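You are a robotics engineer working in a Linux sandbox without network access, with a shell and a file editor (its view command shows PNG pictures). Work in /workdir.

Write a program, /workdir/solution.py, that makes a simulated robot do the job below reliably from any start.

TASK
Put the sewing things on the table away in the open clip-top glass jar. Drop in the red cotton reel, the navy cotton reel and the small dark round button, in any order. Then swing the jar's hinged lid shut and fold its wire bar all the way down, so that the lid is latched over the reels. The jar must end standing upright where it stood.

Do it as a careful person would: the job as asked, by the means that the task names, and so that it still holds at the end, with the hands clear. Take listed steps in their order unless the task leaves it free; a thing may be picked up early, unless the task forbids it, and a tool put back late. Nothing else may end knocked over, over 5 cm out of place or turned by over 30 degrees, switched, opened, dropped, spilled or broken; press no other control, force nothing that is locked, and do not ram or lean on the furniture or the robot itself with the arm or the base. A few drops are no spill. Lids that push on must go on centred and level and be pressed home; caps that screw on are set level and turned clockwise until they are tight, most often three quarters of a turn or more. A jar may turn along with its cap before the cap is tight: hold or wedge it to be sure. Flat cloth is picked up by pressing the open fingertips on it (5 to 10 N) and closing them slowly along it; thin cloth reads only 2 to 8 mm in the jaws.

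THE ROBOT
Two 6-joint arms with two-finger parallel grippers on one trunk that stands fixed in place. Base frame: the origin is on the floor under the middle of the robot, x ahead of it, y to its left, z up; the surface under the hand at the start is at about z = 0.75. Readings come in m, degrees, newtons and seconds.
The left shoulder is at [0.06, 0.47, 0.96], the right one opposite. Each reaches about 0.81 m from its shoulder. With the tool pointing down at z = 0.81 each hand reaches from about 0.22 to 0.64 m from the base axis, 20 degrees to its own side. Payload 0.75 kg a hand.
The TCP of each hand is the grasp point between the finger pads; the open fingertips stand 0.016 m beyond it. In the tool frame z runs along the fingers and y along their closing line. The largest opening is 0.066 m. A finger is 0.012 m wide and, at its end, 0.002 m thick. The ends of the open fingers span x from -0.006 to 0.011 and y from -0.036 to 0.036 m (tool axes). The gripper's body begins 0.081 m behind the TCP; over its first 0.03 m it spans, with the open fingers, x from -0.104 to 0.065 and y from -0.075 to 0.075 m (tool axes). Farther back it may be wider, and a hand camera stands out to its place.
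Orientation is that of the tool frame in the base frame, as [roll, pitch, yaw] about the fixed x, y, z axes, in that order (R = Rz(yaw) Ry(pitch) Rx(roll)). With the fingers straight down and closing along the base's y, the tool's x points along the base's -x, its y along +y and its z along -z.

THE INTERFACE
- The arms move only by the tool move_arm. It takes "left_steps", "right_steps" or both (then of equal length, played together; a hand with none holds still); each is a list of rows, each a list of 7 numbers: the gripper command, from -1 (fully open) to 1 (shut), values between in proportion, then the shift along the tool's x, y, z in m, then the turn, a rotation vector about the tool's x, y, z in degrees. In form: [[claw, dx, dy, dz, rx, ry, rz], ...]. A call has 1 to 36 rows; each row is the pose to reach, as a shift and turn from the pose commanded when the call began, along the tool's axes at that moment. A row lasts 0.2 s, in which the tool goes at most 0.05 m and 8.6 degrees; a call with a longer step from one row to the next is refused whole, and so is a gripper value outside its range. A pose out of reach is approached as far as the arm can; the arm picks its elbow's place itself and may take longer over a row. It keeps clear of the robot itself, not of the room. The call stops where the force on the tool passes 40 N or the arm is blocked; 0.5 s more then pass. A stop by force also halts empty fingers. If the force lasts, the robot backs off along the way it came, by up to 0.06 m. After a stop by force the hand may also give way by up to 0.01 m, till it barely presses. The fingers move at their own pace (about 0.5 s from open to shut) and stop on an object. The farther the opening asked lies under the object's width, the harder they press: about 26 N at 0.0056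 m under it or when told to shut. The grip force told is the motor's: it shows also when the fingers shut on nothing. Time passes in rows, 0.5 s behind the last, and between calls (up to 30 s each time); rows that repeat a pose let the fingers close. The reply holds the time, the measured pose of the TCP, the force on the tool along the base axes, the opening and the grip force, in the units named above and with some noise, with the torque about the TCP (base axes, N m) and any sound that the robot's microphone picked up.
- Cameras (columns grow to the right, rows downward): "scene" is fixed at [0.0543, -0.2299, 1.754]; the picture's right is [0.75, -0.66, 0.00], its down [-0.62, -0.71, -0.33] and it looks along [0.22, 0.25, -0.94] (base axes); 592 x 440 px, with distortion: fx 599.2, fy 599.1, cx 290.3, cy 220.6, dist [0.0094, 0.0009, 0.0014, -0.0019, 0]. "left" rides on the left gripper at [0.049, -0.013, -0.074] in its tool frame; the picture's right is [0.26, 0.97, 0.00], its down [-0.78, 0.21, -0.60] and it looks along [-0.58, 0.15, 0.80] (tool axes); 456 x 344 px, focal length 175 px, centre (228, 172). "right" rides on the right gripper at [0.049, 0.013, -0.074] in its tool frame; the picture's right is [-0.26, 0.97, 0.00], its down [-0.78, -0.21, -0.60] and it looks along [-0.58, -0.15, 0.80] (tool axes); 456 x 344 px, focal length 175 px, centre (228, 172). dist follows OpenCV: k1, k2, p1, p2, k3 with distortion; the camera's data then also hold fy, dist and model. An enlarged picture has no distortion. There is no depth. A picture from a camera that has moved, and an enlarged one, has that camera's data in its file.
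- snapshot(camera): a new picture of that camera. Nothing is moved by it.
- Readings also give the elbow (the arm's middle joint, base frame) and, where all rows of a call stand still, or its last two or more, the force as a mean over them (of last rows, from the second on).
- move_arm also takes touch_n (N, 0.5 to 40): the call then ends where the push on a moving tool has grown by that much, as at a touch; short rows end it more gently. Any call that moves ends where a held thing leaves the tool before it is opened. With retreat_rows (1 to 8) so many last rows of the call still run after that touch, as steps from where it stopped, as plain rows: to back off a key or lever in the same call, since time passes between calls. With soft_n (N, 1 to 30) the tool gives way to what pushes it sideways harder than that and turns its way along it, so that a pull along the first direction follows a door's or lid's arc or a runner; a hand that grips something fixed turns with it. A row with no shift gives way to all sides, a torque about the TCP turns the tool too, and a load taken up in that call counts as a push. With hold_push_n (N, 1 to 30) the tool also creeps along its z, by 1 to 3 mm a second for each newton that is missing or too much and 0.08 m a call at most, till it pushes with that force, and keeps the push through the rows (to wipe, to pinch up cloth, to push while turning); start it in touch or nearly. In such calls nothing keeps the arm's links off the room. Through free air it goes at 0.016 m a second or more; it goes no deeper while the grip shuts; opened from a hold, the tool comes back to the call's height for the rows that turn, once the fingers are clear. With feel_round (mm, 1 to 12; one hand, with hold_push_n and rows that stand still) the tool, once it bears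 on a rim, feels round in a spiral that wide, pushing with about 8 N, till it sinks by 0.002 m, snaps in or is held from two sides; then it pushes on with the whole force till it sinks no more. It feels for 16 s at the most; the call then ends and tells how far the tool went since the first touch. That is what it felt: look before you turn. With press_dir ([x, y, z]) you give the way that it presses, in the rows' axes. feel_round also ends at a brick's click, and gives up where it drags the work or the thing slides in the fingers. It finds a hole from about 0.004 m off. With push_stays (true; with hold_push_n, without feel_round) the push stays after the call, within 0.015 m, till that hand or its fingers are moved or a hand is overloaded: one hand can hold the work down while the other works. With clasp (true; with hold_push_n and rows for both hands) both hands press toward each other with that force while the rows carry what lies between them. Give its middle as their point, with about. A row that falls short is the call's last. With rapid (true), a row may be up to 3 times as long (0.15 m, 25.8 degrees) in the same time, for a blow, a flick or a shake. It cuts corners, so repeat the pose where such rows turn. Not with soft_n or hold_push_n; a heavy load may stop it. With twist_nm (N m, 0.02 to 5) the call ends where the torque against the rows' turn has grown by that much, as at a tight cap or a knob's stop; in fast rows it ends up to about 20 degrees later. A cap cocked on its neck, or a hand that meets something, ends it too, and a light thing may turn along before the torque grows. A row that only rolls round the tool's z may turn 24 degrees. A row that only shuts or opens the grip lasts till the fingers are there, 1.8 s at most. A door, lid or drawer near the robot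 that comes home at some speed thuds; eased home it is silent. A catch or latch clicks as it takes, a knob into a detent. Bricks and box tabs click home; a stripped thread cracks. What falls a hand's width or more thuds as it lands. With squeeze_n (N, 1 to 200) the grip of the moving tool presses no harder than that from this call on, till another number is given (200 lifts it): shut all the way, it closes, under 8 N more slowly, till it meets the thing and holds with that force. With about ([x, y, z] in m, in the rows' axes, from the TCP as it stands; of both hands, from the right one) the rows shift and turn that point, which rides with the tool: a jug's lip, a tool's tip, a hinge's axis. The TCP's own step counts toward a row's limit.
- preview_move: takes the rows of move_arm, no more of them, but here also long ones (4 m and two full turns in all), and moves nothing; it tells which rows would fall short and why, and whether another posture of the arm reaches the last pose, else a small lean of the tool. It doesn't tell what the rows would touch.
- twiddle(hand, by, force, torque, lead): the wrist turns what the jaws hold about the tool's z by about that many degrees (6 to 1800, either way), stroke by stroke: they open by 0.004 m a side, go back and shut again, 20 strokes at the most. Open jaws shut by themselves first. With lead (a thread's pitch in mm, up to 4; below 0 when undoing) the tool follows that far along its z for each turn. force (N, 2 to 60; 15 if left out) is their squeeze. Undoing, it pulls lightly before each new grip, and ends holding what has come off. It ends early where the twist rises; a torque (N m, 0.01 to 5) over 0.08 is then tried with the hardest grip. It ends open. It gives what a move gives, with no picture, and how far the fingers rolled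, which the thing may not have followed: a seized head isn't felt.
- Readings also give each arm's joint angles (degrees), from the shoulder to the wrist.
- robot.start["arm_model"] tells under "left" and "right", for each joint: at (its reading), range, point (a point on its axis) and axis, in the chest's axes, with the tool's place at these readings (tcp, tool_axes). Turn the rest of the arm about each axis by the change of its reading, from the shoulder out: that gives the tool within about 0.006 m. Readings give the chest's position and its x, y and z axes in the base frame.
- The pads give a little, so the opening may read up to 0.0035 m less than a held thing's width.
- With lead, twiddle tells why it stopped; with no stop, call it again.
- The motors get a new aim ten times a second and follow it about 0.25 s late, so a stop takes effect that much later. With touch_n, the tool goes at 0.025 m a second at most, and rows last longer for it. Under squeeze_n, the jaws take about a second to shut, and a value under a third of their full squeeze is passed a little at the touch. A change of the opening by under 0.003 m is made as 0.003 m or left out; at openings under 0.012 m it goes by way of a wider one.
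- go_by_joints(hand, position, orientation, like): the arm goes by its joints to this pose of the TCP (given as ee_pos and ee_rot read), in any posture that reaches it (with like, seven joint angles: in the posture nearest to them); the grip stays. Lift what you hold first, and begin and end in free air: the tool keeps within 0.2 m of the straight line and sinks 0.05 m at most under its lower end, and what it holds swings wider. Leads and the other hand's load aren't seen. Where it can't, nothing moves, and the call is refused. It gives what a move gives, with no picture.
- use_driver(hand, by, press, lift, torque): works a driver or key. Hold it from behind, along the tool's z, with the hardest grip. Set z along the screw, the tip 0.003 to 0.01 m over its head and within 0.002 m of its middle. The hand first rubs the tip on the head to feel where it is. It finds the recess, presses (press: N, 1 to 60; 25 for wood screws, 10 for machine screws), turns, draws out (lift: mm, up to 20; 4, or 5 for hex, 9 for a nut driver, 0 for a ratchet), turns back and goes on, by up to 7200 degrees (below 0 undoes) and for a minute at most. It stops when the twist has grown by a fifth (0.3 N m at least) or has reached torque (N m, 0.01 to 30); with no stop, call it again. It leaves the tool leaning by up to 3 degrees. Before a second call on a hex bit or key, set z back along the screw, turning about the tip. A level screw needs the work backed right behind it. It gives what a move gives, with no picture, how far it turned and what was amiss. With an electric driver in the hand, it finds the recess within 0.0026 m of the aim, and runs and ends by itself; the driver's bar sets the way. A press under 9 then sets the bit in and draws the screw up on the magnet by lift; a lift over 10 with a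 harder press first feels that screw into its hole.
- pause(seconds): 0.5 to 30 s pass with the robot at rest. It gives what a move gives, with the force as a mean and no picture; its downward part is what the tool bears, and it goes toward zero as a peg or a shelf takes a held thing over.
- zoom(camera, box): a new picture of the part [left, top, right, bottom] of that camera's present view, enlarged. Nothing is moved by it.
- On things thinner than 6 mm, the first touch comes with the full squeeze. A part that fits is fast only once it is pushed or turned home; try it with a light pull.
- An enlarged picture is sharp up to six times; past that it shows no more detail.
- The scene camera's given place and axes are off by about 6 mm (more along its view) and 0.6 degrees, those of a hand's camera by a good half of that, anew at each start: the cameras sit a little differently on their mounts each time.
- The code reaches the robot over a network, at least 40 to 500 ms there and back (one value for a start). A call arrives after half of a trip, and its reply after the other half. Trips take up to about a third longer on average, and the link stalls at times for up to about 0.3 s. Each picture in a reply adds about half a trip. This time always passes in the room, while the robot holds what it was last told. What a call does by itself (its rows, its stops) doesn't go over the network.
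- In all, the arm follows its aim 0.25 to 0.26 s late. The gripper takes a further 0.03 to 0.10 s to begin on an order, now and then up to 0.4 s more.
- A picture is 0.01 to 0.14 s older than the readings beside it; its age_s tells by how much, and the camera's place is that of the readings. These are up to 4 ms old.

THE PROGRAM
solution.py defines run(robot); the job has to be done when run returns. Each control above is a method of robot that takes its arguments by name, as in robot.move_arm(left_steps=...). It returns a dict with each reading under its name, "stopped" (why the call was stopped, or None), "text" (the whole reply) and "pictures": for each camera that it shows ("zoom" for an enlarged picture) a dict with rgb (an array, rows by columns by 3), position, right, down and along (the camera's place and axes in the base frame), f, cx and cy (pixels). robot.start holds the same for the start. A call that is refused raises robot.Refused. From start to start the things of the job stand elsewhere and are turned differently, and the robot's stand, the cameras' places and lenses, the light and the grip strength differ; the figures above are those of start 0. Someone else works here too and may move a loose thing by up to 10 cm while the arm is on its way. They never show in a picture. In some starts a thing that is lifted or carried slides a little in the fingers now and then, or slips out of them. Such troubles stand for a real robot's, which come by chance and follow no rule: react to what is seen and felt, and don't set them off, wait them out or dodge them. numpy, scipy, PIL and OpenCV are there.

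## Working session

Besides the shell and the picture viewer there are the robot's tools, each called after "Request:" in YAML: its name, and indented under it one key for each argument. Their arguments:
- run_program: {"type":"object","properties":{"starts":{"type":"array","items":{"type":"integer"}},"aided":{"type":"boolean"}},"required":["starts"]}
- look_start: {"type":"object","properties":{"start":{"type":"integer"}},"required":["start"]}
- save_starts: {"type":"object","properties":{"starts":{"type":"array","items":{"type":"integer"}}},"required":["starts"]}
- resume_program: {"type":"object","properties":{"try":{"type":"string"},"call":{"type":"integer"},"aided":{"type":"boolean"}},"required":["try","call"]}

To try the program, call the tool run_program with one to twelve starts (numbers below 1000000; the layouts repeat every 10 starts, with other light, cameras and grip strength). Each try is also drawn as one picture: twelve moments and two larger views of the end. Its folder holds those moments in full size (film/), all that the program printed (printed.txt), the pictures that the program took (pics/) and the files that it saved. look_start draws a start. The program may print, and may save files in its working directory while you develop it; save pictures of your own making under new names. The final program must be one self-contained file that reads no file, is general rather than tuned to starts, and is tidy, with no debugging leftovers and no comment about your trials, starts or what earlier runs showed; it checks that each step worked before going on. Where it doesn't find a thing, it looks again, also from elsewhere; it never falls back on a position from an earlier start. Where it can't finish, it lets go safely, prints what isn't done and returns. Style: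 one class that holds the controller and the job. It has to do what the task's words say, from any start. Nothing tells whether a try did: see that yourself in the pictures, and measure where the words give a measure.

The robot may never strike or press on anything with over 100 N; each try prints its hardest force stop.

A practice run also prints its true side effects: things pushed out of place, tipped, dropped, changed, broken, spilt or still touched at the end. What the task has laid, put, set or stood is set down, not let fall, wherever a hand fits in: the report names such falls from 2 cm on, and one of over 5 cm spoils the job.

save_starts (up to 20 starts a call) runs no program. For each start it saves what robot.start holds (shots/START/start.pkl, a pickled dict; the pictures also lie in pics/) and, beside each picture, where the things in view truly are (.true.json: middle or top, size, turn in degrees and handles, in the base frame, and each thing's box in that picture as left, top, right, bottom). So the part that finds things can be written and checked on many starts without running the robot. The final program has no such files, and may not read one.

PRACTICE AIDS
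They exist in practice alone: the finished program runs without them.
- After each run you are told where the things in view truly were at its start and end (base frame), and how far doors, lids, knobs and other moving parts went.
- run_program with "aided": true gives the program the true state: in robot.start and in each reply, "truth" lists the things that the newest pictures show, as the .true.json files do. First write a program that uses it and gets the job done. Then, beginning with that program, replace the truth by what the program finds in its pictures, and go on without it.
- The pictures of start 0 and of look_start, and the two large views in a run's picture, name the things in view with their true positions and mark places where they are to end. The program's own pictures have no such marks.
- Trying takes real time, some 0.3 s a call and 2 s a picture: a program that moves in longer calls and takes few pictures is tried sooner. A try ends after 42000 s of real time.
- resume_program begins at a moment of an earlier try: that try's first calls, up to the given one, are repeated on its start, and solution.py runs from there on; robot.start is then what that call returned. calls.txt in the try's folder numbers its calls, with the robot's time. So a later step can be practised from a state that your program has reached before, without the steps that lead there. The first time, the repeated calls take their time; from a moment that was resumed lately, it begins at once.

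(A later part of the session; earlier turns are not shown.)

```bash
cd /workdir; cat src/c_arm.py src/c2_solids.py src/b4_fixtures.py
```

```text
# ---------------------------------------------------------------- the arms

HANDS = ("left", "right")
SIDE = {"left": 1, "right": -1}
UPPER_ARM, ELBOW_CRANK, FOREARM, WRIST_TO_TCP = 0.3058, 11.22, 0.300, 0.200
JOINT_LOW = np.array([-170, -95, 10, -165, 15, -168])
JOINT_HIGH = np.array([170, 66, 165, 165, 121, 168])
TIP = np.array([0.0028, 0.0, 0.016])                # between the fingertips, in the tool's frame
WIDEST = 0.066


def shoulder(hand):
    return np.array([0.06, 0.47 * SIDE[hand], 0.96])


def pointing(yaw, lean=0.0, toward=0.0):
    """The tool's axes: fingers down with the camera looking along yaw, then leaning toward a heading."""
    yaw, lean, toward = np.broadcast_arrays(yaw, lean, np.radians(toward))
    axis = np.stack([np.sin(toward), -np.cos(toward), 0 * toward], -1)
    return Rotation.from_rotvec(axis * np.radians(lean)[..., None]).as_matrix() @ turn(Z, yaw) @ np.diag([-1.0, 1, -1])


def posture(hand, p, R):
    """For poses of the TCP: joint angles, elbows, wrists, and the reach in metres left to spare."""
    wrist = p - WRIST_TO_TCP * R[..., 2]
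    d = wrist - shoulder(hand)
    span = np.linalg.norm(d, axis=-1)
    swing, rise = np.arctan2(d[..., 1], d[..., 0]), np.arcsin(d[..., 2] / span)
    upper = rise + np.arccos(np.clip((UPPER_ARM ** 2 + span ** 2 - FOREARM ** 2) / (2 * UPPER_ARM * span), -1, 1))
    fore = rise - np.arccos(np.clip((FOREARM ** 2 + span ** 2 - UPPER_ARM ** 2) / (2 * FOREARM * span), -1, 1))
    frame = turn(Z, np.degrees(swing)) @ turn(Y, -np.degrees(fore))
    m = np.swapaxes(frame, -1, -2) @ R @ turn(Y, -90)
    joints = np.degrees(np.stack([swing, np.pi / 2 - upper, upper - fore, np.arctan2(m[..., 1, 0], -m[..., 2, 0]),
                                  np.arccos(np.clip(m[..., 0, 0], -1, 1)), np.arctan2(m[..., 0, 1], m[..., 0, 2])], -1))
    return joints + [0, -ELBOW_CRANK, ELBOW_CRANK, 0, 0, 0], wrist - FOREARM * frame[..., 0], wrist, UPPER_ARM + FOREARM - span


def tool_pose(hand, joints):
    """The poses of the TCP at these joint angles."""
    swing, lift, elbow, roll, bend, spin = np.moveaxis(joints, -1, 0)
    frame = turn(Z, swing) @ turn(Y, lift + elbow - 90)
    R = frame @ turn(X, roll) @ turn(Y, bend) @ turn(X, spin) @ turn(Y, 90)
    upper = (turn(Z, swing) @ turn(Y, lift + ELBOW_CRANK))[..., 2]
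    return shoulder(hand) + UPPER_ARM * upper + FOREARM * frame[..., 0] + WRIST_TO_TCP * R[..., 2], R


def between(a, b, share):
    """The pose at that share of the way from a to b."""
    spin = Rotation.from_matrix(a[1].T @ b[1]).as_rotvec()
    return a[0] + share * (b[0] - a[0]), a[1] @ Rotation.from_rotvec(share * spin).as_matrix()


def angle_between(R, Q):
    return np.degrees(Rotation.from_matrix(np.swapaxes(R, -1, -2) @ Q).magnitude())


def spaced(way, step, degrees):
    """Poses along a way, without its first, at most a step and so many degrees apart."""
    poses = []
    for a, b in zip(way, way[1:]):
        n = max(1, int(np.ceil(max(np.linalg.norm(b[0] - a[0]) / step, angle_between(a[1], b[1]) / degrees))))
        poses += [between(a, b, k / n) for k in range(1, n + 1)]
    return poses


def claw_for(gap):
    return float(np.clip(1 - 2 * gap / WIDEST, -1, 1))


# ---------------------------------------------------------------- solids

def box(low, high, origin=np.zeros(3), axes=np.eye(3)):
    low, high = np.array(low, float), np.array(high, float)
    return SimpleNamespace(centre=origin + axes @ (low + high) / 2, axes=axes, half=(high - low) / 2, wall=None)


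def cylinder(foot, top, radius, bore=0.0):
    foot, top = np.array(foot, float), np.array(top, float)
    axes = Rotation.align_vectors([top - foot], [Z])[0].as_matrix()
    wall = (radius + bore) / 2 if bore else 0.0
    return SimpleNamespace(centre=(foot + top) / 2, axes=axes, half=np.array([radius - wall, np.linalg.norm(top - foot) / 2]), wall=wall)


def distance(solids, points):
    """From each point to the nearest of the solids; below zero inside one."""
    flat = np.asarray(points, np.float32).reshape(-1, 3)
    nearest = np.full(len(flat), 1.0, np.float32)
    for solid in solids:
        q = solid.axes.T.astype(np.float32) @ (flat - solid.centre.astype(np.float32)).T
        if solid.wall is not None:
            q = np.array([np.hypot(q[0], q[1]) - np.float32(solid.wall), q[2]])
        out = abs(q) - solid.half[:, None].astype(np.float32)
        nearest = np.minimum(nearest, np.sqrt((np.maximum(out, 0) ** 2).sum(0)) + np.minimum(out.max(0), 0))
    return nearest.reshape(np.shape(points)[:-1])


PLINTH = box([-0.4, -0.8, 0.0], [0.182, 0.8, 0.838])
TABLE_TOP = box([-1, -2, 0.0], [2, 2, TABLE])

# The gripper behind its fingers, in the tool's frame: rail, motor, camera housing with its bracket, hand camera, wrist.
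GRIPPER_BODY = [([-0.024, -0.076, -0.110], [0.028, 0.076, -0.077]), ([-0.040, -0.030, -0.145], [0.022, 0.030, -0.086]),
                ([-0.112, -0.023, -0.140], [-0.058, 0.023, -0.094]), ([-0.060, -0.015, -0.138], [-0.040, 0.015, -0.112]),
                ([0.028, -0.024, -0.094], [0.066, 0.024, -0.070]), ([-0.040, -0.036, -0.220], [0.024, 0.036, -0.145])]
# Sections of a finger, from its tip back: z, least and most x, least and most y beyond half the opening.
FINGER = np.array([[0.016, -0.0022, 0.0078, 0.0, 0.002], [-0.020, -0.016, 0.017, 0.003, 0.017], [-0.040, -0.023, 0.024, 0.005, 0.026],
                   [-0.055, -0.026, 0.031, 0.006, 0.028], [-0.076, -0.020, 0.022, 0.006, 0.028]])


def body_points():
    points = []
    for low, high in GRIPPER_BODY:
        grid = lattice(*(np.linspace(a, b, 2 + int((b - a) / 0.022)) for a, b in zip(low, high)))
        points.append(grid[(np.isclose(grid, low) | np.isclose(grid, high)).any(1)])
    return np.vstack(points)


def finger_points(gap):
    points = []
    for z in np.arange(0.016, -0.07, -0.006):
        x0, x1, y0, y1 = (np.interp(-z, -FINGER[:, 0], column) for column in FINGER.T[1:])
        ys = gap / 2 + np.array([y0, y1])
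        points.append(lattice([x0, (x0 + x1) / 2, x1], np.r_[ys, -ys], [z]))
    return np.vstack(points)


BODY_POINTS = body_points()


def placed(points, p, R):
    """Points of the tool's frame in the base frame, for each of the poses."""
    return p[..., None, :] + points @ np.swapaxes(R, -1, -2)


def thing_solid(thing):
    return cylinder(thing.place - thing.axis * thing.height / 2, thing.place + thing.axis * thing.height / 2, thing.radius)


def grasp_place(thing, R):
    """Where the TCP is when the fingertips reach a little past a thing's middle, or down to the table."""
    return thing.place - R @ (TIP - min(0.007, thing.place[2] - TABLE) * Z)


def jar_solids(jar, lid, bar):
    """The jar with its lid and bar at these angles; None leaves that part out."""
    solids = [cylinder(*from_jar(jar, [TABLE * Z, RIM * Z]), JAR_RADIUS, MOUTH_RADIUS)]
    if lid is not None:
        solids.append(cylinder(*from_jar(jar, on_lid([[JAR_RADIUS, 0, 0], [JAR_RADIUS, 0, LID_THICKNESS]], lid)), JAR_RADIUS))
        solids.append(cylinder(*from_jar(jar, on_lid([[0, 0, 0.008], [0.104, 0, 0.008]], lid)), 0.008))
    if bar is not None:
        solids.append(box([0, -0.012, -0.002], [BAR_LENGTH + 0.002, 0.012, 0.002],
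                          from_jar(jar, BAR_PIVOT), turn(Z, jar[3]) @ turn(Y, 90 - bar)))
    return solids


# ---------------------------------------------------------------- finding what else stands on the table

def best_round(top, radius, z, colour):
    """The place and score of the best circle of that radius at that height, filled with that colour."""
    r = radius * top.f / (top.p[2] - z)
    core = cv2.getStructuringElement(cv2.MORPH_ELLIPSE, (2 * int(0.9 * r) + 1,) * 2).astype(np.float32)
    fill = cv2.filter2D((colour * top.seen).astype(np.float32), -1, core / core.sum())
    score = np.maximum(round_edges(edge_field(top, 1.5), r), 0) * fill
    row, column = np.unravel_index(score.argmax(), score.shape)
    return on_level(top, (column, row), z), float(score[row, column])


def find_mill(top):
    """The coffee mill, by the brass bowl on its square box: its solids, and the score."""
    bowl, score = best_round(top, 0.054, TABLE + 0.153, tint(top.rgb, 0.72, 0.30, (0.14, 0.16)) * (roughness(top.rgb, 5) > 2))
    x, y, _ = bowl
    square = stretches(closed(0.070 * np.sqrt(2) * circle(4, 45)) + (TABLE + 0.096) * Z, 20)
    turns = lattice([x], [y], [0.0], np.arange(0, 90, 1.5))
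    yaw = turns[jar_support(top, edge_field(top, 2.0), turns, square).argmax(), 3]
    spokes = circle(36)
    arm = [x, y, TABLE + 0.175] + spokes[:, None] * np.linspace(0.012, 0.045, 10)[:, None]
    grey = top.rgb.min(2) / (top.rgb.max(2) + 10.0)
    knob = np.array([x, y, 0]) + 0.075 * spokes[read(grey, project(top, arm)).mean(1).argmax()]
    return [box([-0.076, -0.076, TABLE], [0.076, 0.076, TABLE + 0.098], np.array([x, y, 0]), turn(Z, yaw)),
            cylinder([x, y, TABLE], [x, y, TABLE + 0.155], 0.056),
            cylinder([x, y, TABLE + 0.175], knob + (TABLE + 0.175) * Z, 0.016),
            cylinder(knob + (TABLE + 0.17) * Z, knob + (TABLE + 0.218) * Z, 0.018)], score


def find_dish(top):
    """The wooden dish of walnuts: its solids, and the score."""
    rim, score = best_round(top, 0.074, TABLE + 0.036, tint(top.rgb, 0.64, 0.38, (0.10, 0.14)))
    return [cylinder([rim[0], rim[1], TABLE], rim + 0.003 * Z, 0.077)], score


def find_green_things(top):
    """The sponge and its like, as low boxes."""
    rgb = top.rgb.astype(np.float32)
    green = cv2.morphologyEx((rgb[..., 1] > 1.15 * rgb[..., 0] + 3).astype(np.uint8), cv2.MORPH_OPEN, np.ones((9, 9)))
    solids = []
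    for contour in cv2.findContours(green, cv2.RETR_EXTERNAL, cv2.CHAIN_APPROX_SIMPLE)[0]:
        corners = on_level(top, cv2.boxPoints(cv2.minAreaRect(contour)), TABLE + 0.032)
        length, width = np.linalg.norm(corners[[1, 3]] - corners[0], axis=1) / 2 + 0.004
        if min(length, width) > 0.015:
            solids.append(box([-length, -width, -0.032], [length, width, 0.002], corners.mean(0), turn(Z, heading(corners[1] - corners[0]))))
    return solids
```

```bash
cd /workdir; cat src/d_job.py
```

```text
# ---------------------------------------------------------------- the controller and the job

SPARE_REACH = 0.02
TRAVEL_ROOM = 0.025                 # kept round the hand on its way
WORK_ROOM = 0.007                   # kept round it where it creeps
FINGERS_OPEN = {"reel": WIDEST, "button": 0.052}
QUARTERS = ([0, 0, 298, 224], [294, 0, 592, 224], [0, 216, 298, 440], [294, 216, 592, 440])


class Job:
    """Drives both arms: finds the things, drops them into the jar, shuts the lid and folds the bar."""

    def __init__(self, robot):
        self.robot = robot
        self.state = robot.start
        self.sounds = []
        self.gap = dict.fromkeys(HANDS, WIDEST)             # the opening last asked for
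        self.load = dict.fromkeys(HANDS)                    # the thing held, placed in the tool's frame
        self.shift = {hand: np.zeros(3) for hand in HANDS}  # from the pose read to the true one
        self.twist = {hand: np.eye(3) for hand in HANDS}
        self.mount = {hand: np.zeros(3) for hand in HANDS}  # from a hand camera's given place to its true one
        self.finger_shots = {hand: [] for hand in HANDS}
        self.scene = make_view(robot.start["pictures"]["scene"])
        self.scene_shift = np.zeros(3)
        self.cloth = self.pattern = self.jar = None
        self.lid, self.bar = LID_OPEN, BAR_OPEN
        self.fixtures, self.things, self.decoys = [], [], []
        self.missing = ["reel", "reel", "button"]

    # ------------------------------------------------------------ moving

    def call(self, control, **arguments):
        reply = getattr(self.robot, control)(**arguments)
        if "left_ee_pos" in reply:
            self.state = reply
        self.sounds += [line for line in reply["text"].splitlines() if line.startswith("heard")]
        return reply

    def reading(self, hand):
        return np.array(self.state[f"{hand}_ee_pos"]), Rotation.from_euler("xyz", self.state[f"{hand}_ee_rot"], degrees=True).as_matrix()

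    def pose(self, hand):
        p, R = self.reading(hand)
        return p + self.shift[hand], R @ self.twist[hand]

    def move(self, hand, way, step=0.035, start=None):
        """Go through these true poses, reckoned from where the hand is, or from a start that it was sent to."""
        poses = spaced([start or self.pose(hand), *way], step, 7.0)
        while poses:
            p0, R0 = start or self.pose(hand)
            back = self.twist[hand].T
            rows = [[claw_for(self.gap[hand]), *((R0 @ back).T @ (p - p0)).tolist(),
                     *Rotation.from_matrix((R0 @ back).T @ R @ back).as_rotvec(degrees=True).tolist()]
                    for p, R in spaced([(p0, R0), *poses[:24]], 0.045, 8.0)]
            stopped = self.call("move_arm", **{f"{hand}_steps": rows})["stopped"]
            if stopped:
                raise RuntimeError(f"the {hand} arm was stopped: {stopped}")
            poses, start = poses[24:], None

    def creep(self, hand, goal, step=0.015):
        """Go straight to a pose in short calls, each of which makes good what the one before fell short."""
        for pose in spaced([self.pose(hand), goal], step, 5.0):
            self.move(hand, [pose], step=0.01)

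    def settle(self, hand, goal, within=0.0015):
        for _ in range(4):
            if np.linalg.norm(self.pose(hand)[0] - goal[0]) > within:
                self.move(hand, [goal], step=0.01)

    def grip(self, hand, gap):
        """Ask for this opening, and return the one reached."""
        if gap != self.gap[hand]:
            self.gap[hand] = gap
            self.call("move_arm", **{f"{hand}_steps": [[claw_for(gap), 0, 0, 0, 0, 0, 0]]})
        return self.state[f"{hand}_finger_gap"]

    def travel(self, hand, goal):
        """Go to a pose by a way that is clear of everything known."""
        legs = self.route(hand, self.pose(hand), goal)
        if legs is None:
            raise RuntimeError(f"no clear way for the {hand} hand")
        for leg in legs:
            self.move(hand, leg)
        self.settle(hand, goal, within=0.008)

    def rest_pose(self, hand):
        return np.array([0.30, 0.45 * SIDE[hand], 1.10]), pointing(-45 * SIDE[hand])

    def park(self):
        """Both hands go to their sides, out of the scene camera's view."""
        for hand in HANDS:
            if np.linalg.norm(self.pose(hand)[0] - self.rest_pose(hand)[0]) > 0.04:
                self.travel(hand, self.rest_pose(hand))

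    # ------------------------------------------------------------ planning

    def solids(self, without=None, **angles):
        """What a hand must keep clear of; lid and bar may be given other angles, or None to leave them out."""
        jar = [] if self.jar is None else jar_solids(self.jar, **{"lid": self.lid, "bar": self.bar, **angles})
        return [PLINTH, *self.fixtures, *jar, *(thing_solid(thing) for thing in self.things if thing is not without)]

    def arm(self, hand, p, R):
        return posture(hand, p - self.shift[hand], R @ self.twist[hand].T)

    def reaches(self, hand, p, R):
        joints, _, _, spare = self.arm(hand, p, R)
        return (spare > SPARE_REACH) & (joints > JOINT_LOW).all(-1) & (joints < JOINT_HIGH).all(-1)

    def room(self, hand, p, R, solids, gap=None):
        """At each pose, the least distance from the solids to the gripper, its load and the forearm."""
        load = self.load[hand]
        if gap is None:
            gap = 2 * load.radius if load else self.gap[hand]
        _, elbow, wrist, _ = self.arm(hand, p, R)
        forearm = wrist[..., None, :] + np.linspace(0, 1, 8)[:, None] * (elbow - wrist)[..., None, :]
        rooms = [distance(solids, placed(np.r_[BODY_POINTS, finger_points(gap)], p, R)).min(-1),
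                 distance(solids, forearm).min(-1) - 0.04]
        if load:
            rooms.append(distance(solids, p + R @ load.place) - np.hypot(load.radius, load.height / 2))
        return np.min(rooms, 0)

    def route(self, hand, start, goal):
        """The shortest clear way by at most two poses between, as legs along which the joints turn evenly."""
        solids = [*self.solids(), TABLE_TOP]
        ends = [(p, float(self.room(hand, p, R, solids))) for p, R in (start, goal)]

        def leg(a, b, fine):
            count = max(2, int(np.ceil(abs(b - a).max() / fine)) + 1)
            p, R = tool_pose(hand, np.linspace(a, b, count))
            return p + self.shift[hand], R @ self.twist[hand]

        def clear(a, b):
            p, R = leg(a, b, 3.0)
            needed = np.min([np.minimum(TRAVEL_ROOM, room - 0.003 + 0.2 * np.linalg.norm(p - end, axis=1)) for end, room in ends], 0)
            return (self.room(hand, p, R, solids) > needed).all()

        def length(a, b):
            return np.linalg.norm((b - a) * [1.5, 1.5, 1.2, 0.5, 0.6, 0.3], axis=-1)

        def near(p, R):
            own = self.arm(hand, p, R)[0]
            away = unit((p - shoulder(hand)) * [1, 1, 0])
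            back, up, inward, lean = lattice([0, 0.05], [0, 0.05, 0.11, 0.18, 0.25], [0, 0.07], [0, 15, 30]).T
            ps = p - np.outer(back, R[:, 2]) + np.outer(up, Z) - np.outer(inward, away)
            Rs = turn(np.cross(away, Z), lean) @ R
            good = self.reaches(hand, ps, Rs) & (self.room(hand, ps, Rs, solids) > TRAVEL_ROOM) & (ps[:, 2] < 1.2)
            return np.array([own] + [q for q in self.arm(hand, ps[good], Rs[good])[0] if length(own, q) > 1])

        first, last = near(*start), near(*goal)
        total = (length(first[0], first) + 15 * (np.arange(len(first)) > 0))[:, None] + length(first[:, None], last) \
            + length(last, last[0]) + 15 * (np.arange(len(last)) > 0)
        leaves = cache(lambda i: i == 0 or clear(first[0], first[i]))
        arrives = cache(lambda j: j == 0 or clear(last[j], last[0]))
        for i, j in zip(*np.unravel_index(np.argsort(total, axis=None), total.shape)):
            if leaves(i) and arrives(j) and clear(first[i], last[j]):
                stops = [first[0], *first[i:i + bool(i)], *last[j:j + bool(j)], last[0]]
                return [list(zip(*leg(a, b, 4.0)))[1:] for a, b in zip(stops, stops[1:])]
        return None

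    def outlook(self, hand, p, R):
        """The share of the hand camera's view that falls on the cloth's known pattern."""
        rays = unit(lattice([-1.6, -1.0, -0.5], [-1.0, -0.5, 0, 0.5, 1.0], [0.7])) @ np.swapaxes(R, -1, -2)
        eye = placed(np.array([[0.049, 0, -0.074]]), p, R)
        ground = eye + rays * (eye[..., 2:] - TABLE) / np.maximum(-rays[..., 2:], 1e-3)
        return (read(self.pattern, project(self.cloth, ground)) * (rays[..., 2] < -0.4)).mean(-1)

    def choose(self, hand, p, R, cost, slack):
        """The best of many ways, each a row of places p at one orientation R: its index and cost.

        slack tells for some of the ways how much more room they have than they need.
        """
        joints, _, _, spare = self.arm(hand, p, R[:, None])
        cost = (cost + 2.0 * np.maximum(0.6 - self.outlook(hand, p[:, 0], R), 0) + abs(joints[:, 0, 5]) / 400
                + np.maximum(0.05 - spare.min(1), 0) / 0.04 + np.maximum(30 - joints[..., 4].min(1), 0) / 30)
        cost[~self.reaches(hand, p, R[:, None]).all(1)] = np.inf
        order = np.argsort(cost)[:np.isfinite(cost).sum()]
        best = None, np.inf
        for batch in np.array_split(order, len(order) // 40 + 1):
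            if len(batch) == 0 or cost[batch[0]] > best[1]:
                break
            spare = slack(p[batch], R[batch, None])
            total = np.where(spare > 0, cost[batch] + 2.0 * np.exp(-spare / 0.005), np.inf)
            if total.min() < best[1]:
                best = batch[total.argmin()], total.min()
        return best

    def plan_grasp(self, hand, thing):
        """Poses from above a thing down to its grasp, and their cost. The fingers close level."""
        yaw, lean = lattice(np.arange(0, 360, 10), np.arange(-40, 41, 8)).T
        R = pointing(yaw, lean, yaw)
        backs = np.array([0.09, 0.06, 0.03, 0.015, 0])
        p = grasp_place(thing, R)[:, None] - backs[:, None] * R[:, None, :, 2]
        solids = self.solids(without=thing)
        i, cost = self.choose(hand, p, R, (lean / (18 if thing.kind == "button" else 28)) ** 2, lambda p, R: (
            self.room(hand, p, R, solids, FINGERS_OPEN[thing.kind]) - WORK_ROOM - 0.12 * backs).min(1))
        return (None if i is None else (p[i, 0], R[i])), cost

    def plan_drop(self, hand, load):
        """The pose above the jar and the one in its mouth from which to let a load go, and their cost."""
        away = heading(self.jar[:3] - shoulder(hand))
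        yaw, lean, aside, level = lattice(np.arange(0, 360, 15), np.arange(0, 51, 10), [-40, 0, 40], np.arange(-0.035, 0.03, 0.008)).T
        R = pointing(yaw, lean, away + aside)
        centre = from_jar(self.jar, RIM * Z) + np.outer(level, Z) + 0.012 * R[..., 2] * [1, 1, 0]
        backs = np.array([0.08, 0.055, 0.03, 0.015, 0])
        p = (centre - R @ load.place)[:, None] + backs[:, None] * unit(Z - R[..., 2])[:, None]
        cost = np.where((lean == 0) & (aside != 0), np.inf, (lean / 35) ** 2 + (level + 0.035) / 0.02 + 4 * np.maximum(level, 0) / 0.02)
        solids, held, self.load[hand] = self.solids(), self.load[hand], load
        i, cost = self.choose(hand, p, R, cost, lambda p, R: (
            self.room(hand, p, R, solids, 2 * load.radius + 0.008) - WORK_ROOM - 0.14 * backs).min(1))
        self.load[hand] = held
        return (None if i is None else [(p[i, 0], R[i]), (p[i, -1], R[i])]), cost

    def plan_push(self, hand, tips, stages, lean_cost):
        """Poses that take the shut fingertips through these places, and their cost.

        stages holds for each place the solids to keep clear of, and the room needed.
        """
        yaw, lean, toward = lattice(np.arange(0, 360, 15), np.arange(0, 61, 10), np.arange(0, 360, 15)).T
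        R = pointing(yaw + self.jar[3], lean, toward + self.jar[3])
        p = tips - (R @ TIP)[:, None]
        cost = np.where((lean == 0) & (toward != 0), np.inf, lean_cost(yaw, lean, toward))
        i, cost = self.choose(hand, p, R, cost, lambda p, R: np.min(
            [self.room(hand, p[:, k], R[:, 0], solids, 0.0) - needed for k, (solids, needed) in enumerate(stages)], 0))
        return (None if i is None else R[i]), cost
```

```bash
cd /workdir; cat src/e_job.py; cat dev/trace.py; cat dev/build.sh dev/load.py dev/sub.py
```

```text
    # ------------------------------------------------------------ looking

    def zoom(self, box):
        view = make_view(self.call("zoom", camera="scene", box=box)["pictures"]["zoom"])
        return changed(view, p=view.p + self.scene_shift)

    def zoom_on(self, place, half):
        """An enlarged scene picture of what lies within so far of a place."""
        size = self.scene.rgb.shape[1::-1]
        reach = np.array([4 / 3, 1]) * half * self.scene.f / np.linalg.norm(place - self.scene.p)
        middle = np.clip(project(self.scene, place - self.scene_shift), reach, size - reach)
        return self.zoom([int(v) for v in (*(middle - reach), *(middle + reach))])

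    def look(self, hand):
        """A view from the hand's camera; where it shows enough cloth, the hand's true pose is learnt from it."""
        shot = make_view(self.call("snapshot", camera=hand)["pictures"][hand])
        p, R = self.reading(hand)
        shot = changed(shot, p=R.T @ (shot.p - p), R=R.T @ shot.R)
        if self.state[f"{hand}_finger_gap"] > WIDEST - 0.001 and len(self.finger_shots[hand]) < 4:
            self.finger_shots[hand].append(shot)
            error, fit = mount_error(self.finger_shots[hand])
            if fit > 0.4:
                self.mount[hand] = error
        eye = shot.p + self.mount[hand]
        guess, axes = self.pose(hand)
        view = changed(shot, p=guess + axes @ eye, R=axes @ shot.R)
        located = locate(self.cloth, view)
        if located is not None:
            axes = located.R @ shot.R.T
            shift = located.p - axes @ eye - p
            if np.linalg.norm(shift) < 0.04 and angle_between(R, axes) < 12:
                self.shift[hand], self.twist[hand] = shift, R.T @ axes
                return located
        return without_fingers(view)

    def map_table(self):
        """With the hands out of the way, draw the table as the scene camera sees it."""
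        self.park()
        self.cloth = levelled([self.zoom(box) for box in QUARTERS])
        colourful = np.linalg.norm(lab(self.cloth.rgb)[..., 1:] - 128, axis=2) > 22
        self.pattern = np.minimum(1.5 * cv2.blur(colourful.astype(np.float32), (41, 41)), 1)

    def measure_jar(self, guess, lid, bar):
        """The jar's place by an enlarged scene picture, or None if it isn't near the guess in that state."""
        view = self.zoom_on(from_jar(guess, RIM * Z), 0.115)
        jar, support = fit_jar(view, guess, jar_outline(lid, bar), 0.02 if self.jar is None else 0.003)
        return jar if support > 0.33 else None

    def find_jar(self):
        """Measure the jar where it was, or else search the map and then the hands' views for it."""
        jar = None if self.jar is None else self.measure_jar(self.jar, self.lid, self.bar)
        if jar is None:
            self.map_table()
            guess, score = find_jar(self.cloth, self.lid, self.bar)
            jar = self.measure_jar(guess, self.lid, self.bar) if score > 0.3 else None
        if jar is None:
            raise RuntimeError("the jar isn't found")
        self.jar = jar

    def sight_jar(self, view):
        """Correct the jar's place by a hand's close view; it must still be about where it was."""
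        jar, support = fit_jar(view, self.jar, jar_outline(self.lid, self.bar), 0.003)
        return jar, support

    def on_table(self, thing):
        """Could this be a loose thing on the cloth, and no part of something else?"""
        return (distance([PLINTH, *self.fixtures], thing.place) > 0.005
                and np.linalg.norm(thing.place[:2] - self.jar[:2]) > JAR_RADIUS + 0.005
                and all(np.linalg.norm(thing.place - decoy) > 0.012 for decoy in self.decoys))

    def spot(self, view, thing, within):
        """The thing as a close view shows it near its place, or None."""
        found = find_discs(close_up(view, thing.place, within + 0.03), thing.kind)
        return next((t for t in found if t.score > 0.15 and np.linalg.norm(t.place - thing.place) < within), None)

    def find_things(self):
        self.things = []
        for kind in KINDS:
            for guess in find_discs(self.cloth, kind):
                if guess.score > 0.3 and self.on_table(guess):
                    self.things.append(guess)

    def survey(self):
        """Find the jar, the fixtures and the true places of the cameras."""
        for hand in HANDS:
            self.move(hand, [self.rest_pose(hand)])
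        self.find_jar()
        ray = from_jar(self.jar, RIM * Z) - self.scene.p
        self.scene_shift = -ray * self.jar[2] / ray[2]
        self.jar[:3] += self.scene_shift
        self.map_table()
        self.fixtures = find_green_things(self.cloth)
        for finder in (find_mill, find_dish):
            solids, score = finder(self.cloth)
            if score > 0.18:
                self.fixtures += solids
        for hand in HANDS:
            self.look(hand)

    # ------------------------------------------------------------ the job

    def press(self, hand, way, most, done=lambda: False):
        """Go on along a direction in small steps till the hand is held up or done; then take the push back."""
        start, R = self.pose(hand)
        sent = 0.0
        while sent < most and not done() and sent - (self.pose(hand)[0] - start) @ way < 0.003:
            self.move(hand, [(start + 0.0015 * way, R)], start=(start, R))
            sent += 0.0015

    def pick(self, hand, thing, above):
        """Take hold of a thing and lift it, looking at it again on the way down."""
        R = above[1]
        self.grip(hand, WIDEST)
        self.travel(hand, above)
        planned = thing.place
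        for back in (0.05, 0.02, 0.0):
            seen = self.spot(self.look(hand), thing, 0.015)
            if seen is None or np.linalg.norm(seen.place - planned) > 0.015:
                raise RuntimeError(f"the {thing.kind} isn't where it was seen")
            thing.place = seen.place
            if back < 0.03:
                self.grip(hand, FINGERS_OPEN[thing.kind])
            self.creep(hand, (grasp_place(thing, R) - back * R[:, 2], R), step=0.01)
            if back:
                self.settle(hand, (grasp_place(thing, R) - back * R[:, 2], R), within=0.002)
        if thing.kind == "button":
            self.press(hand, -Z, 0.006)
        gap = self.grip(hand, 0.0)
        if not 2 * thing.radius - 0.009 < gap < 2 * thing.radius + 0.009:
            self.grip(hand, FINGERS_OPEN[thing.kind])
            raise RuntimeError(f"the fingers missed the {thing.kind}")
        p, R = self.pose(hand)
        self.things = [other for other in self.things if other is not thing]
        self.load[hand] = changed(thing, place=R.T @ (thing.place - p))
        self.creep(hand, (p + 0.012 * Z, R), step=0.006)
        self.creep(hand, above, step=0.03)

    def holds(self, hand):
        if self.load[hand] and self.state[f"{hand}_finger_gap"] < 0.003:
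            self.load[hand] = None
        return self.load[hand] is not None

    def drop(self, hand):
        """Carry the load into the jar's mouth and let it go."""
        load = self.load[hand]
        poses, _ = self.plan_drop(hand, load)
        if poses is None:
            raise RuntimeError("no room for the hand over the jar")
        above, inside = poses
        self.travel(hand, above)
        self.sight_jar(self.look(hand))
        self.creep(hand, between(above, inside, 0.6))
        self.sight_jar(self.look(hand))
        self.creep(hand, inside, step=0.01)
        if not self.holds(hand):
            raise RuntimeError(f"the {load.kind} slipped")
        self.grip(hand, self.state[f"{hand}_finger_gap"] + 0.010)
        self.load[hand] = None
        self.missing.remove(load.kind)
        self.creep(hand, above)

    def best_grasp(self):
        plans = []
        for thing in self.things:
            for hand in HANDS:
                above, cost = self.plan_grasp(hand, thing)
                if above is not None:
                    load = changed(thing, place=above[1].T @ (thing.place - grasp_place(thing, above[1])))
                    plans.append((cost + self.plan_drop(hand, load)[1], hand, thing, above))
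        return min(plans, key=lambda plan: plan[0], default=(np.inf,) * 4)

    def put_away(self):
        for _ in range(6):
            if not self.missing:
                return
            self.find_things()
            cost, hand, thing, above = self.best_grasp()
            if cost == np.inf:
                return
            try:
                self.pick(hand, thing, above)
                self.drop(hand)
            except RuntimeError as setback:
                print(setback)
            self.map_table()
            self.find_jar()

    def lid_way(self):
        """The fingertips' places in the jar's frame: above and behind the lid, then round with it."""
        behind = on_lid([0.075, 0, LID_THICKNESS + 0.04], self.lid)
        angles = np.linspace(self.lid, 0, 12)
        radii = np.interp(angles, [0, 40], [0.060, 0.075])
        return np.array([behind + 0.05 * Z, behind] + [on_lid([r, 0, LID_THICKNESS], a) for r, a in zip(radii, angles)])

    def plan_lid(self, hand):
        tips = self.lid_way()
        stages = [(self.solids(), 0.02), (self.solids(), 0.012)] + [(self.solids(lid=None), 0.010)] * (len(tips) - 2)
        return self.plan_push(hand, from_jar(self.jar, tips), stages, lambda yaw, lean, toward: (
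            (lean / 40) ** 2 + lean * (1 - np.cos(np.radians(toward))) / 40 + 0.5 * abs(np.sin(np.radians(2 * yaw)))))

    def shut_lid(self):
        hand, (R, cost) = min(((hand, self.plan_lid(hand)) for hand in HANDS), key=lambda plan: plan[1][1])
        if R is None:
            raise RuntimeError("no room for a hand behind the lid")

        def pose(tip):
            return from_jar(self.jar, tip) - R @ TIP, R

        tips = self.lid_way()
        self.grip(hand, WIDEST)
        self.travel(hand, pose(tips[0]))
        self.sight_jar(self.look(hand))
        self.grip(hand, 0.0)
        self.creep(hand, pose(tips[1]))
        for tip in tips[2:-2]:
            self.creep(hand, pose(tip))
        self.look(hand)
        self.creep(hand, pose(tips[-2]))
        self.creep(hand, pose(tips[-1] + 0.003 * Z), step=0.004)
        self.press(hand, -Z, 0.012)
        self.lid = 0.0
        self.creep(hand, pose(tips[-1] + 0.04 * Z))

    def bar_way(self):
        """The fingertips' places in the jar's frame: above the bar's end, round with it, and away."""
        grip = [BAR_LENGTH - 0.002, 0, 0.004]
        start = on_bar(grip, self.bar)
        return np.array([start + [0.015, 0, 0.06], start + 0.015 * Z] + [on_bar(grip, a) for a in np.linspace(self.bar, 0, 12)]
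                        + [on_bar(grip, 0) + 0.035 * X])

    def plan_bar(self, hand):
        tips = self.bar_way()
        jar = jar_solids(self.jar, 0.0, None)
        stages = [(self.solids(), 0.02), (self.solids(), 0.005)] + [(self.solids(bar=None), -0.001)] * (len(tips) - 3) + [(self.solids(bar=None), 0.012)]
        return self.plan_push(hand, from_jar(self.jar, tips), stages, lambda yaw, lean, toward: (
            (lean / 50) ** 2 + np.maximum(35 + lean * np.cos(np.radians(toward)), 0) / 20))

    def fold_bar(self):
        hand, (R, cost) = min(((hand, self.plan_bar(hand)) for hand in HANDS), key=lambda plan: plan[1][1])
        if R is None:
            raise RuntimeError("no room for a hand beside the bar")

        def pose(tip):
            return from_jar(self.jar, tip) - R @ TIP, R

        tips = self.bar_way()
        self.grip(hand, WIDEST)
        self.travel(hand, pose(tips[0]))
        self.sight_jar(self.look(hand))
        self.grip(hand, 0.0)
        self.creep(hand, pose(tips[1]))
        self.look(hand)
        self.settle(hand, pose(tips[1]))
        self.sounds.clear()

        def clicked():
            return any("click" in sound for sound in self.sounds)

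        for tip in tips[2:-2]:
            if not clicked():
                self.creep(hand, pose(tip), step=0.008)
        inward = -turn(Z, self.jar[3]) @ X
        for depth in np.arange(-0.003, 0.009, 0.0015):
            if not clicked():
                self.move(hand, [pose(tips[-2] - depth * X)])
        self.creep(hand, pose(tips[-1]))
        self.bar = 0.0

    def run(self):
        self.survey()
        self.put_away()
        self.shut_lid()
        self.park()
        self.find_jar()
        self.fold_bar()
        self.park()
        self.find_jar()


def run(robot):
    Job(robot).run()


import time
np.set_printoptions(precision=4, suppress=True, linewidth=220)
LOG = open('log.txt', 'w')
def log(*a): print(*a, file=LOG, flush=True)
def describe(R):
    z=R[:,2]; return f"[lean {np.degrees(np.arccos(np.clip(-z[2],-1,1))):.0f} to {heading(z):.0f} yaw {heading(-R[:,0]):.0f}]"
_fit_jar, _find_jar, _locate, _mount_error = fit_jar, find_jar, locate, mount_error
def fit_jar(view, guess, *a):
    r = _fit_jar(view, guess, *a); log('   fit_jar', r[0], 'd', ((r[0]-guess)*[1e3,1e3,1e3,1]).round(1), f'support {r[1]:.2f}'); return r
def find_jar(*a):
    r = _find_jar(*a); log('   find_jar', r); return r
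def mount_error(*a):
    r = _mount_error(*a); log('   mount', (r[0]*1000).round(1), round(r[1],2)); return r
class Traced(Job):
    def __init__(s, robot):
        super().__init__(robot); s.truth = {}; s.n = 0; s.note(robot.start); s.last=''
    def note(s, rep):
        for t in rep.get('truth') or []: s.truth[t['name']] = t
    def tr(s):
        T = s.truth
        if 'empty preserving jar' not in T: return ''
        j = T['empty preserving jar']
        t = f"lid {T['empty preserving jar lid']['now']} bar {T['empty preserving jar clip']['now']} jar {j['centre']} {j['yaw']-90} {j['tilt']}"
        t += ' ' + ' '.join(f"{n[:3]}{T[n]['centre']}/{T[n]['tilt']}" for n in ('red cotton reel','navy cotton reel','coat button') if n in T)
        parts=t.replace('] ',']|').replace(', ',',')
        if parts==s.last: return ''
        s.last=parts; return parts
    def call(s, control, **a):
        rep = super().call(control, **a); s.n += 1; s.note(rep); s.rep = rep
        if control=='move_arm': s.raw.append((a,{k:v for k,v in rep.items() if k not in ('pictures','truth')}))
        return rep
    def extra(s):
        return [l for l in s.rep['text'].split('\n') if not l.startswith(('left', 'right', 'chest', 'time_s', 'taken'))] or ''
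    def move(s, hand, way, *a, **k):
        try: return super().move(hand, way, *a, **k)
        finally:
            p, R = s.pose(hand)
            log(f"#{s.n} t{s.state['time_s']:.0f} mv {hand[0]}{len(way)}", way[-1][0], 'err', ((p-way[-1][0])*1000).round(1), round(angle_between(R, way[-1][1]), 1), 'F', s.state[hand+'_ft_force'], 'gap', s.state[hand+'_finger_gap'], s.tr(), s.extra())
    def grip(s, hand, gap):
        r = super().grip(hand, gap); log(f'#{s.n} grip', hand, gap, '->', r, s.state[hand+'_gripper_force'], s.tr(), s.extra()); return r
    def look(s, hand):
        p, R = s.pose(hand); old = s.shift[hand]; v = super().look(hand); q, Q = s.pose(hand)
        log(f'#{s.n} LOOK', hand, 'FAILED' if old is s.shift[hand] else '', 'change', ((q-p)*1000).round(1), round(angle_between(R, Q), 1), 'shift', (s.shift[hand]*1000).round(1), 'twist', Rotation.from_matrix(s.twist[hand]).as_rotvec(degrees=True).round(1), s.state[hand+'_joint angles'])
        s.views.append((s.n, hand, v, s.pose(hand), s.jar, s.lid, s.bar, dict(s.truth))); return v
    views = []; raw = []
    def spot(s, view, thing, *a):
        r = super().spot(view, thing, *a); log('   spot', thing.kind, r and (r.place, ((r.place-thing.place)*1000).round(1), round(r.score, 2))); return r
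    def find_things(s, *a, **k):
        r = super().find_things(*a, **k); log('THINGS', [(t.kind, t.place[:2], round(t.score, 2)) for t in s.things]); return r
    def travel(s, hand, goal):
        log('TRAVEL', hand, goal[0], describe(goal[1])); return super().travel(hand, goal)
def _step(name):
    def f(s, *a, **k):
        log('=====', name, f'#{s.n}', *[x for x in a if isinstance(x, str)])
        try: return getattr(Job, name)(s, *a, **k)
        except RuntimeError as e:
            log('!!!!!', name, e); raise
    setattr(Traced, name, f)
for _n in ('survey', 'pick', 'drop', 'set_down', 'shut_lid', 'fold_bar', 'search', 'withdraw'):
    if hasattr(Job, _n): _step(_n)
def run(robot):
    import pickle
    job = Traced(robot)
    try: job.run()
    finally:
        log('END', job.n, 'calls', job.tr())
        pickle.dump(dict(cloth=job.cloth, views=job.views, raw=job.raw, start={k:v for k,v in robot.start.items() if k!='pictures'}), open('views.pkl', 'wb'))
#!/bin/sh
cd /workdir; cat src/a_head.py src/b_vision.py src/b2_things.py src/b3_hand.py src/c_arm.py src/c2_solids.py src/b4_fixtures.py src/d_job.py src/e_job.py "$@" > solution.py
import pickle,time,glob,json
exec(''.join(open(f'/workdir/src/{f}.py').read() for f in ('a_head','b_vision','b2_things','b3_hand','c_arm','c2_solids','b4_fixtures','d_job','e_job')))
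np.set_printoptions(precision=3, suppress=True, linewidth=200)
def sub(f,a,b,c=1):
    s=open(f).read(); assert s.count(a)>=1,(f,a); open(f,'w').write(s.replace(a,b) if c==0 else s.replace(a,b,c))
```

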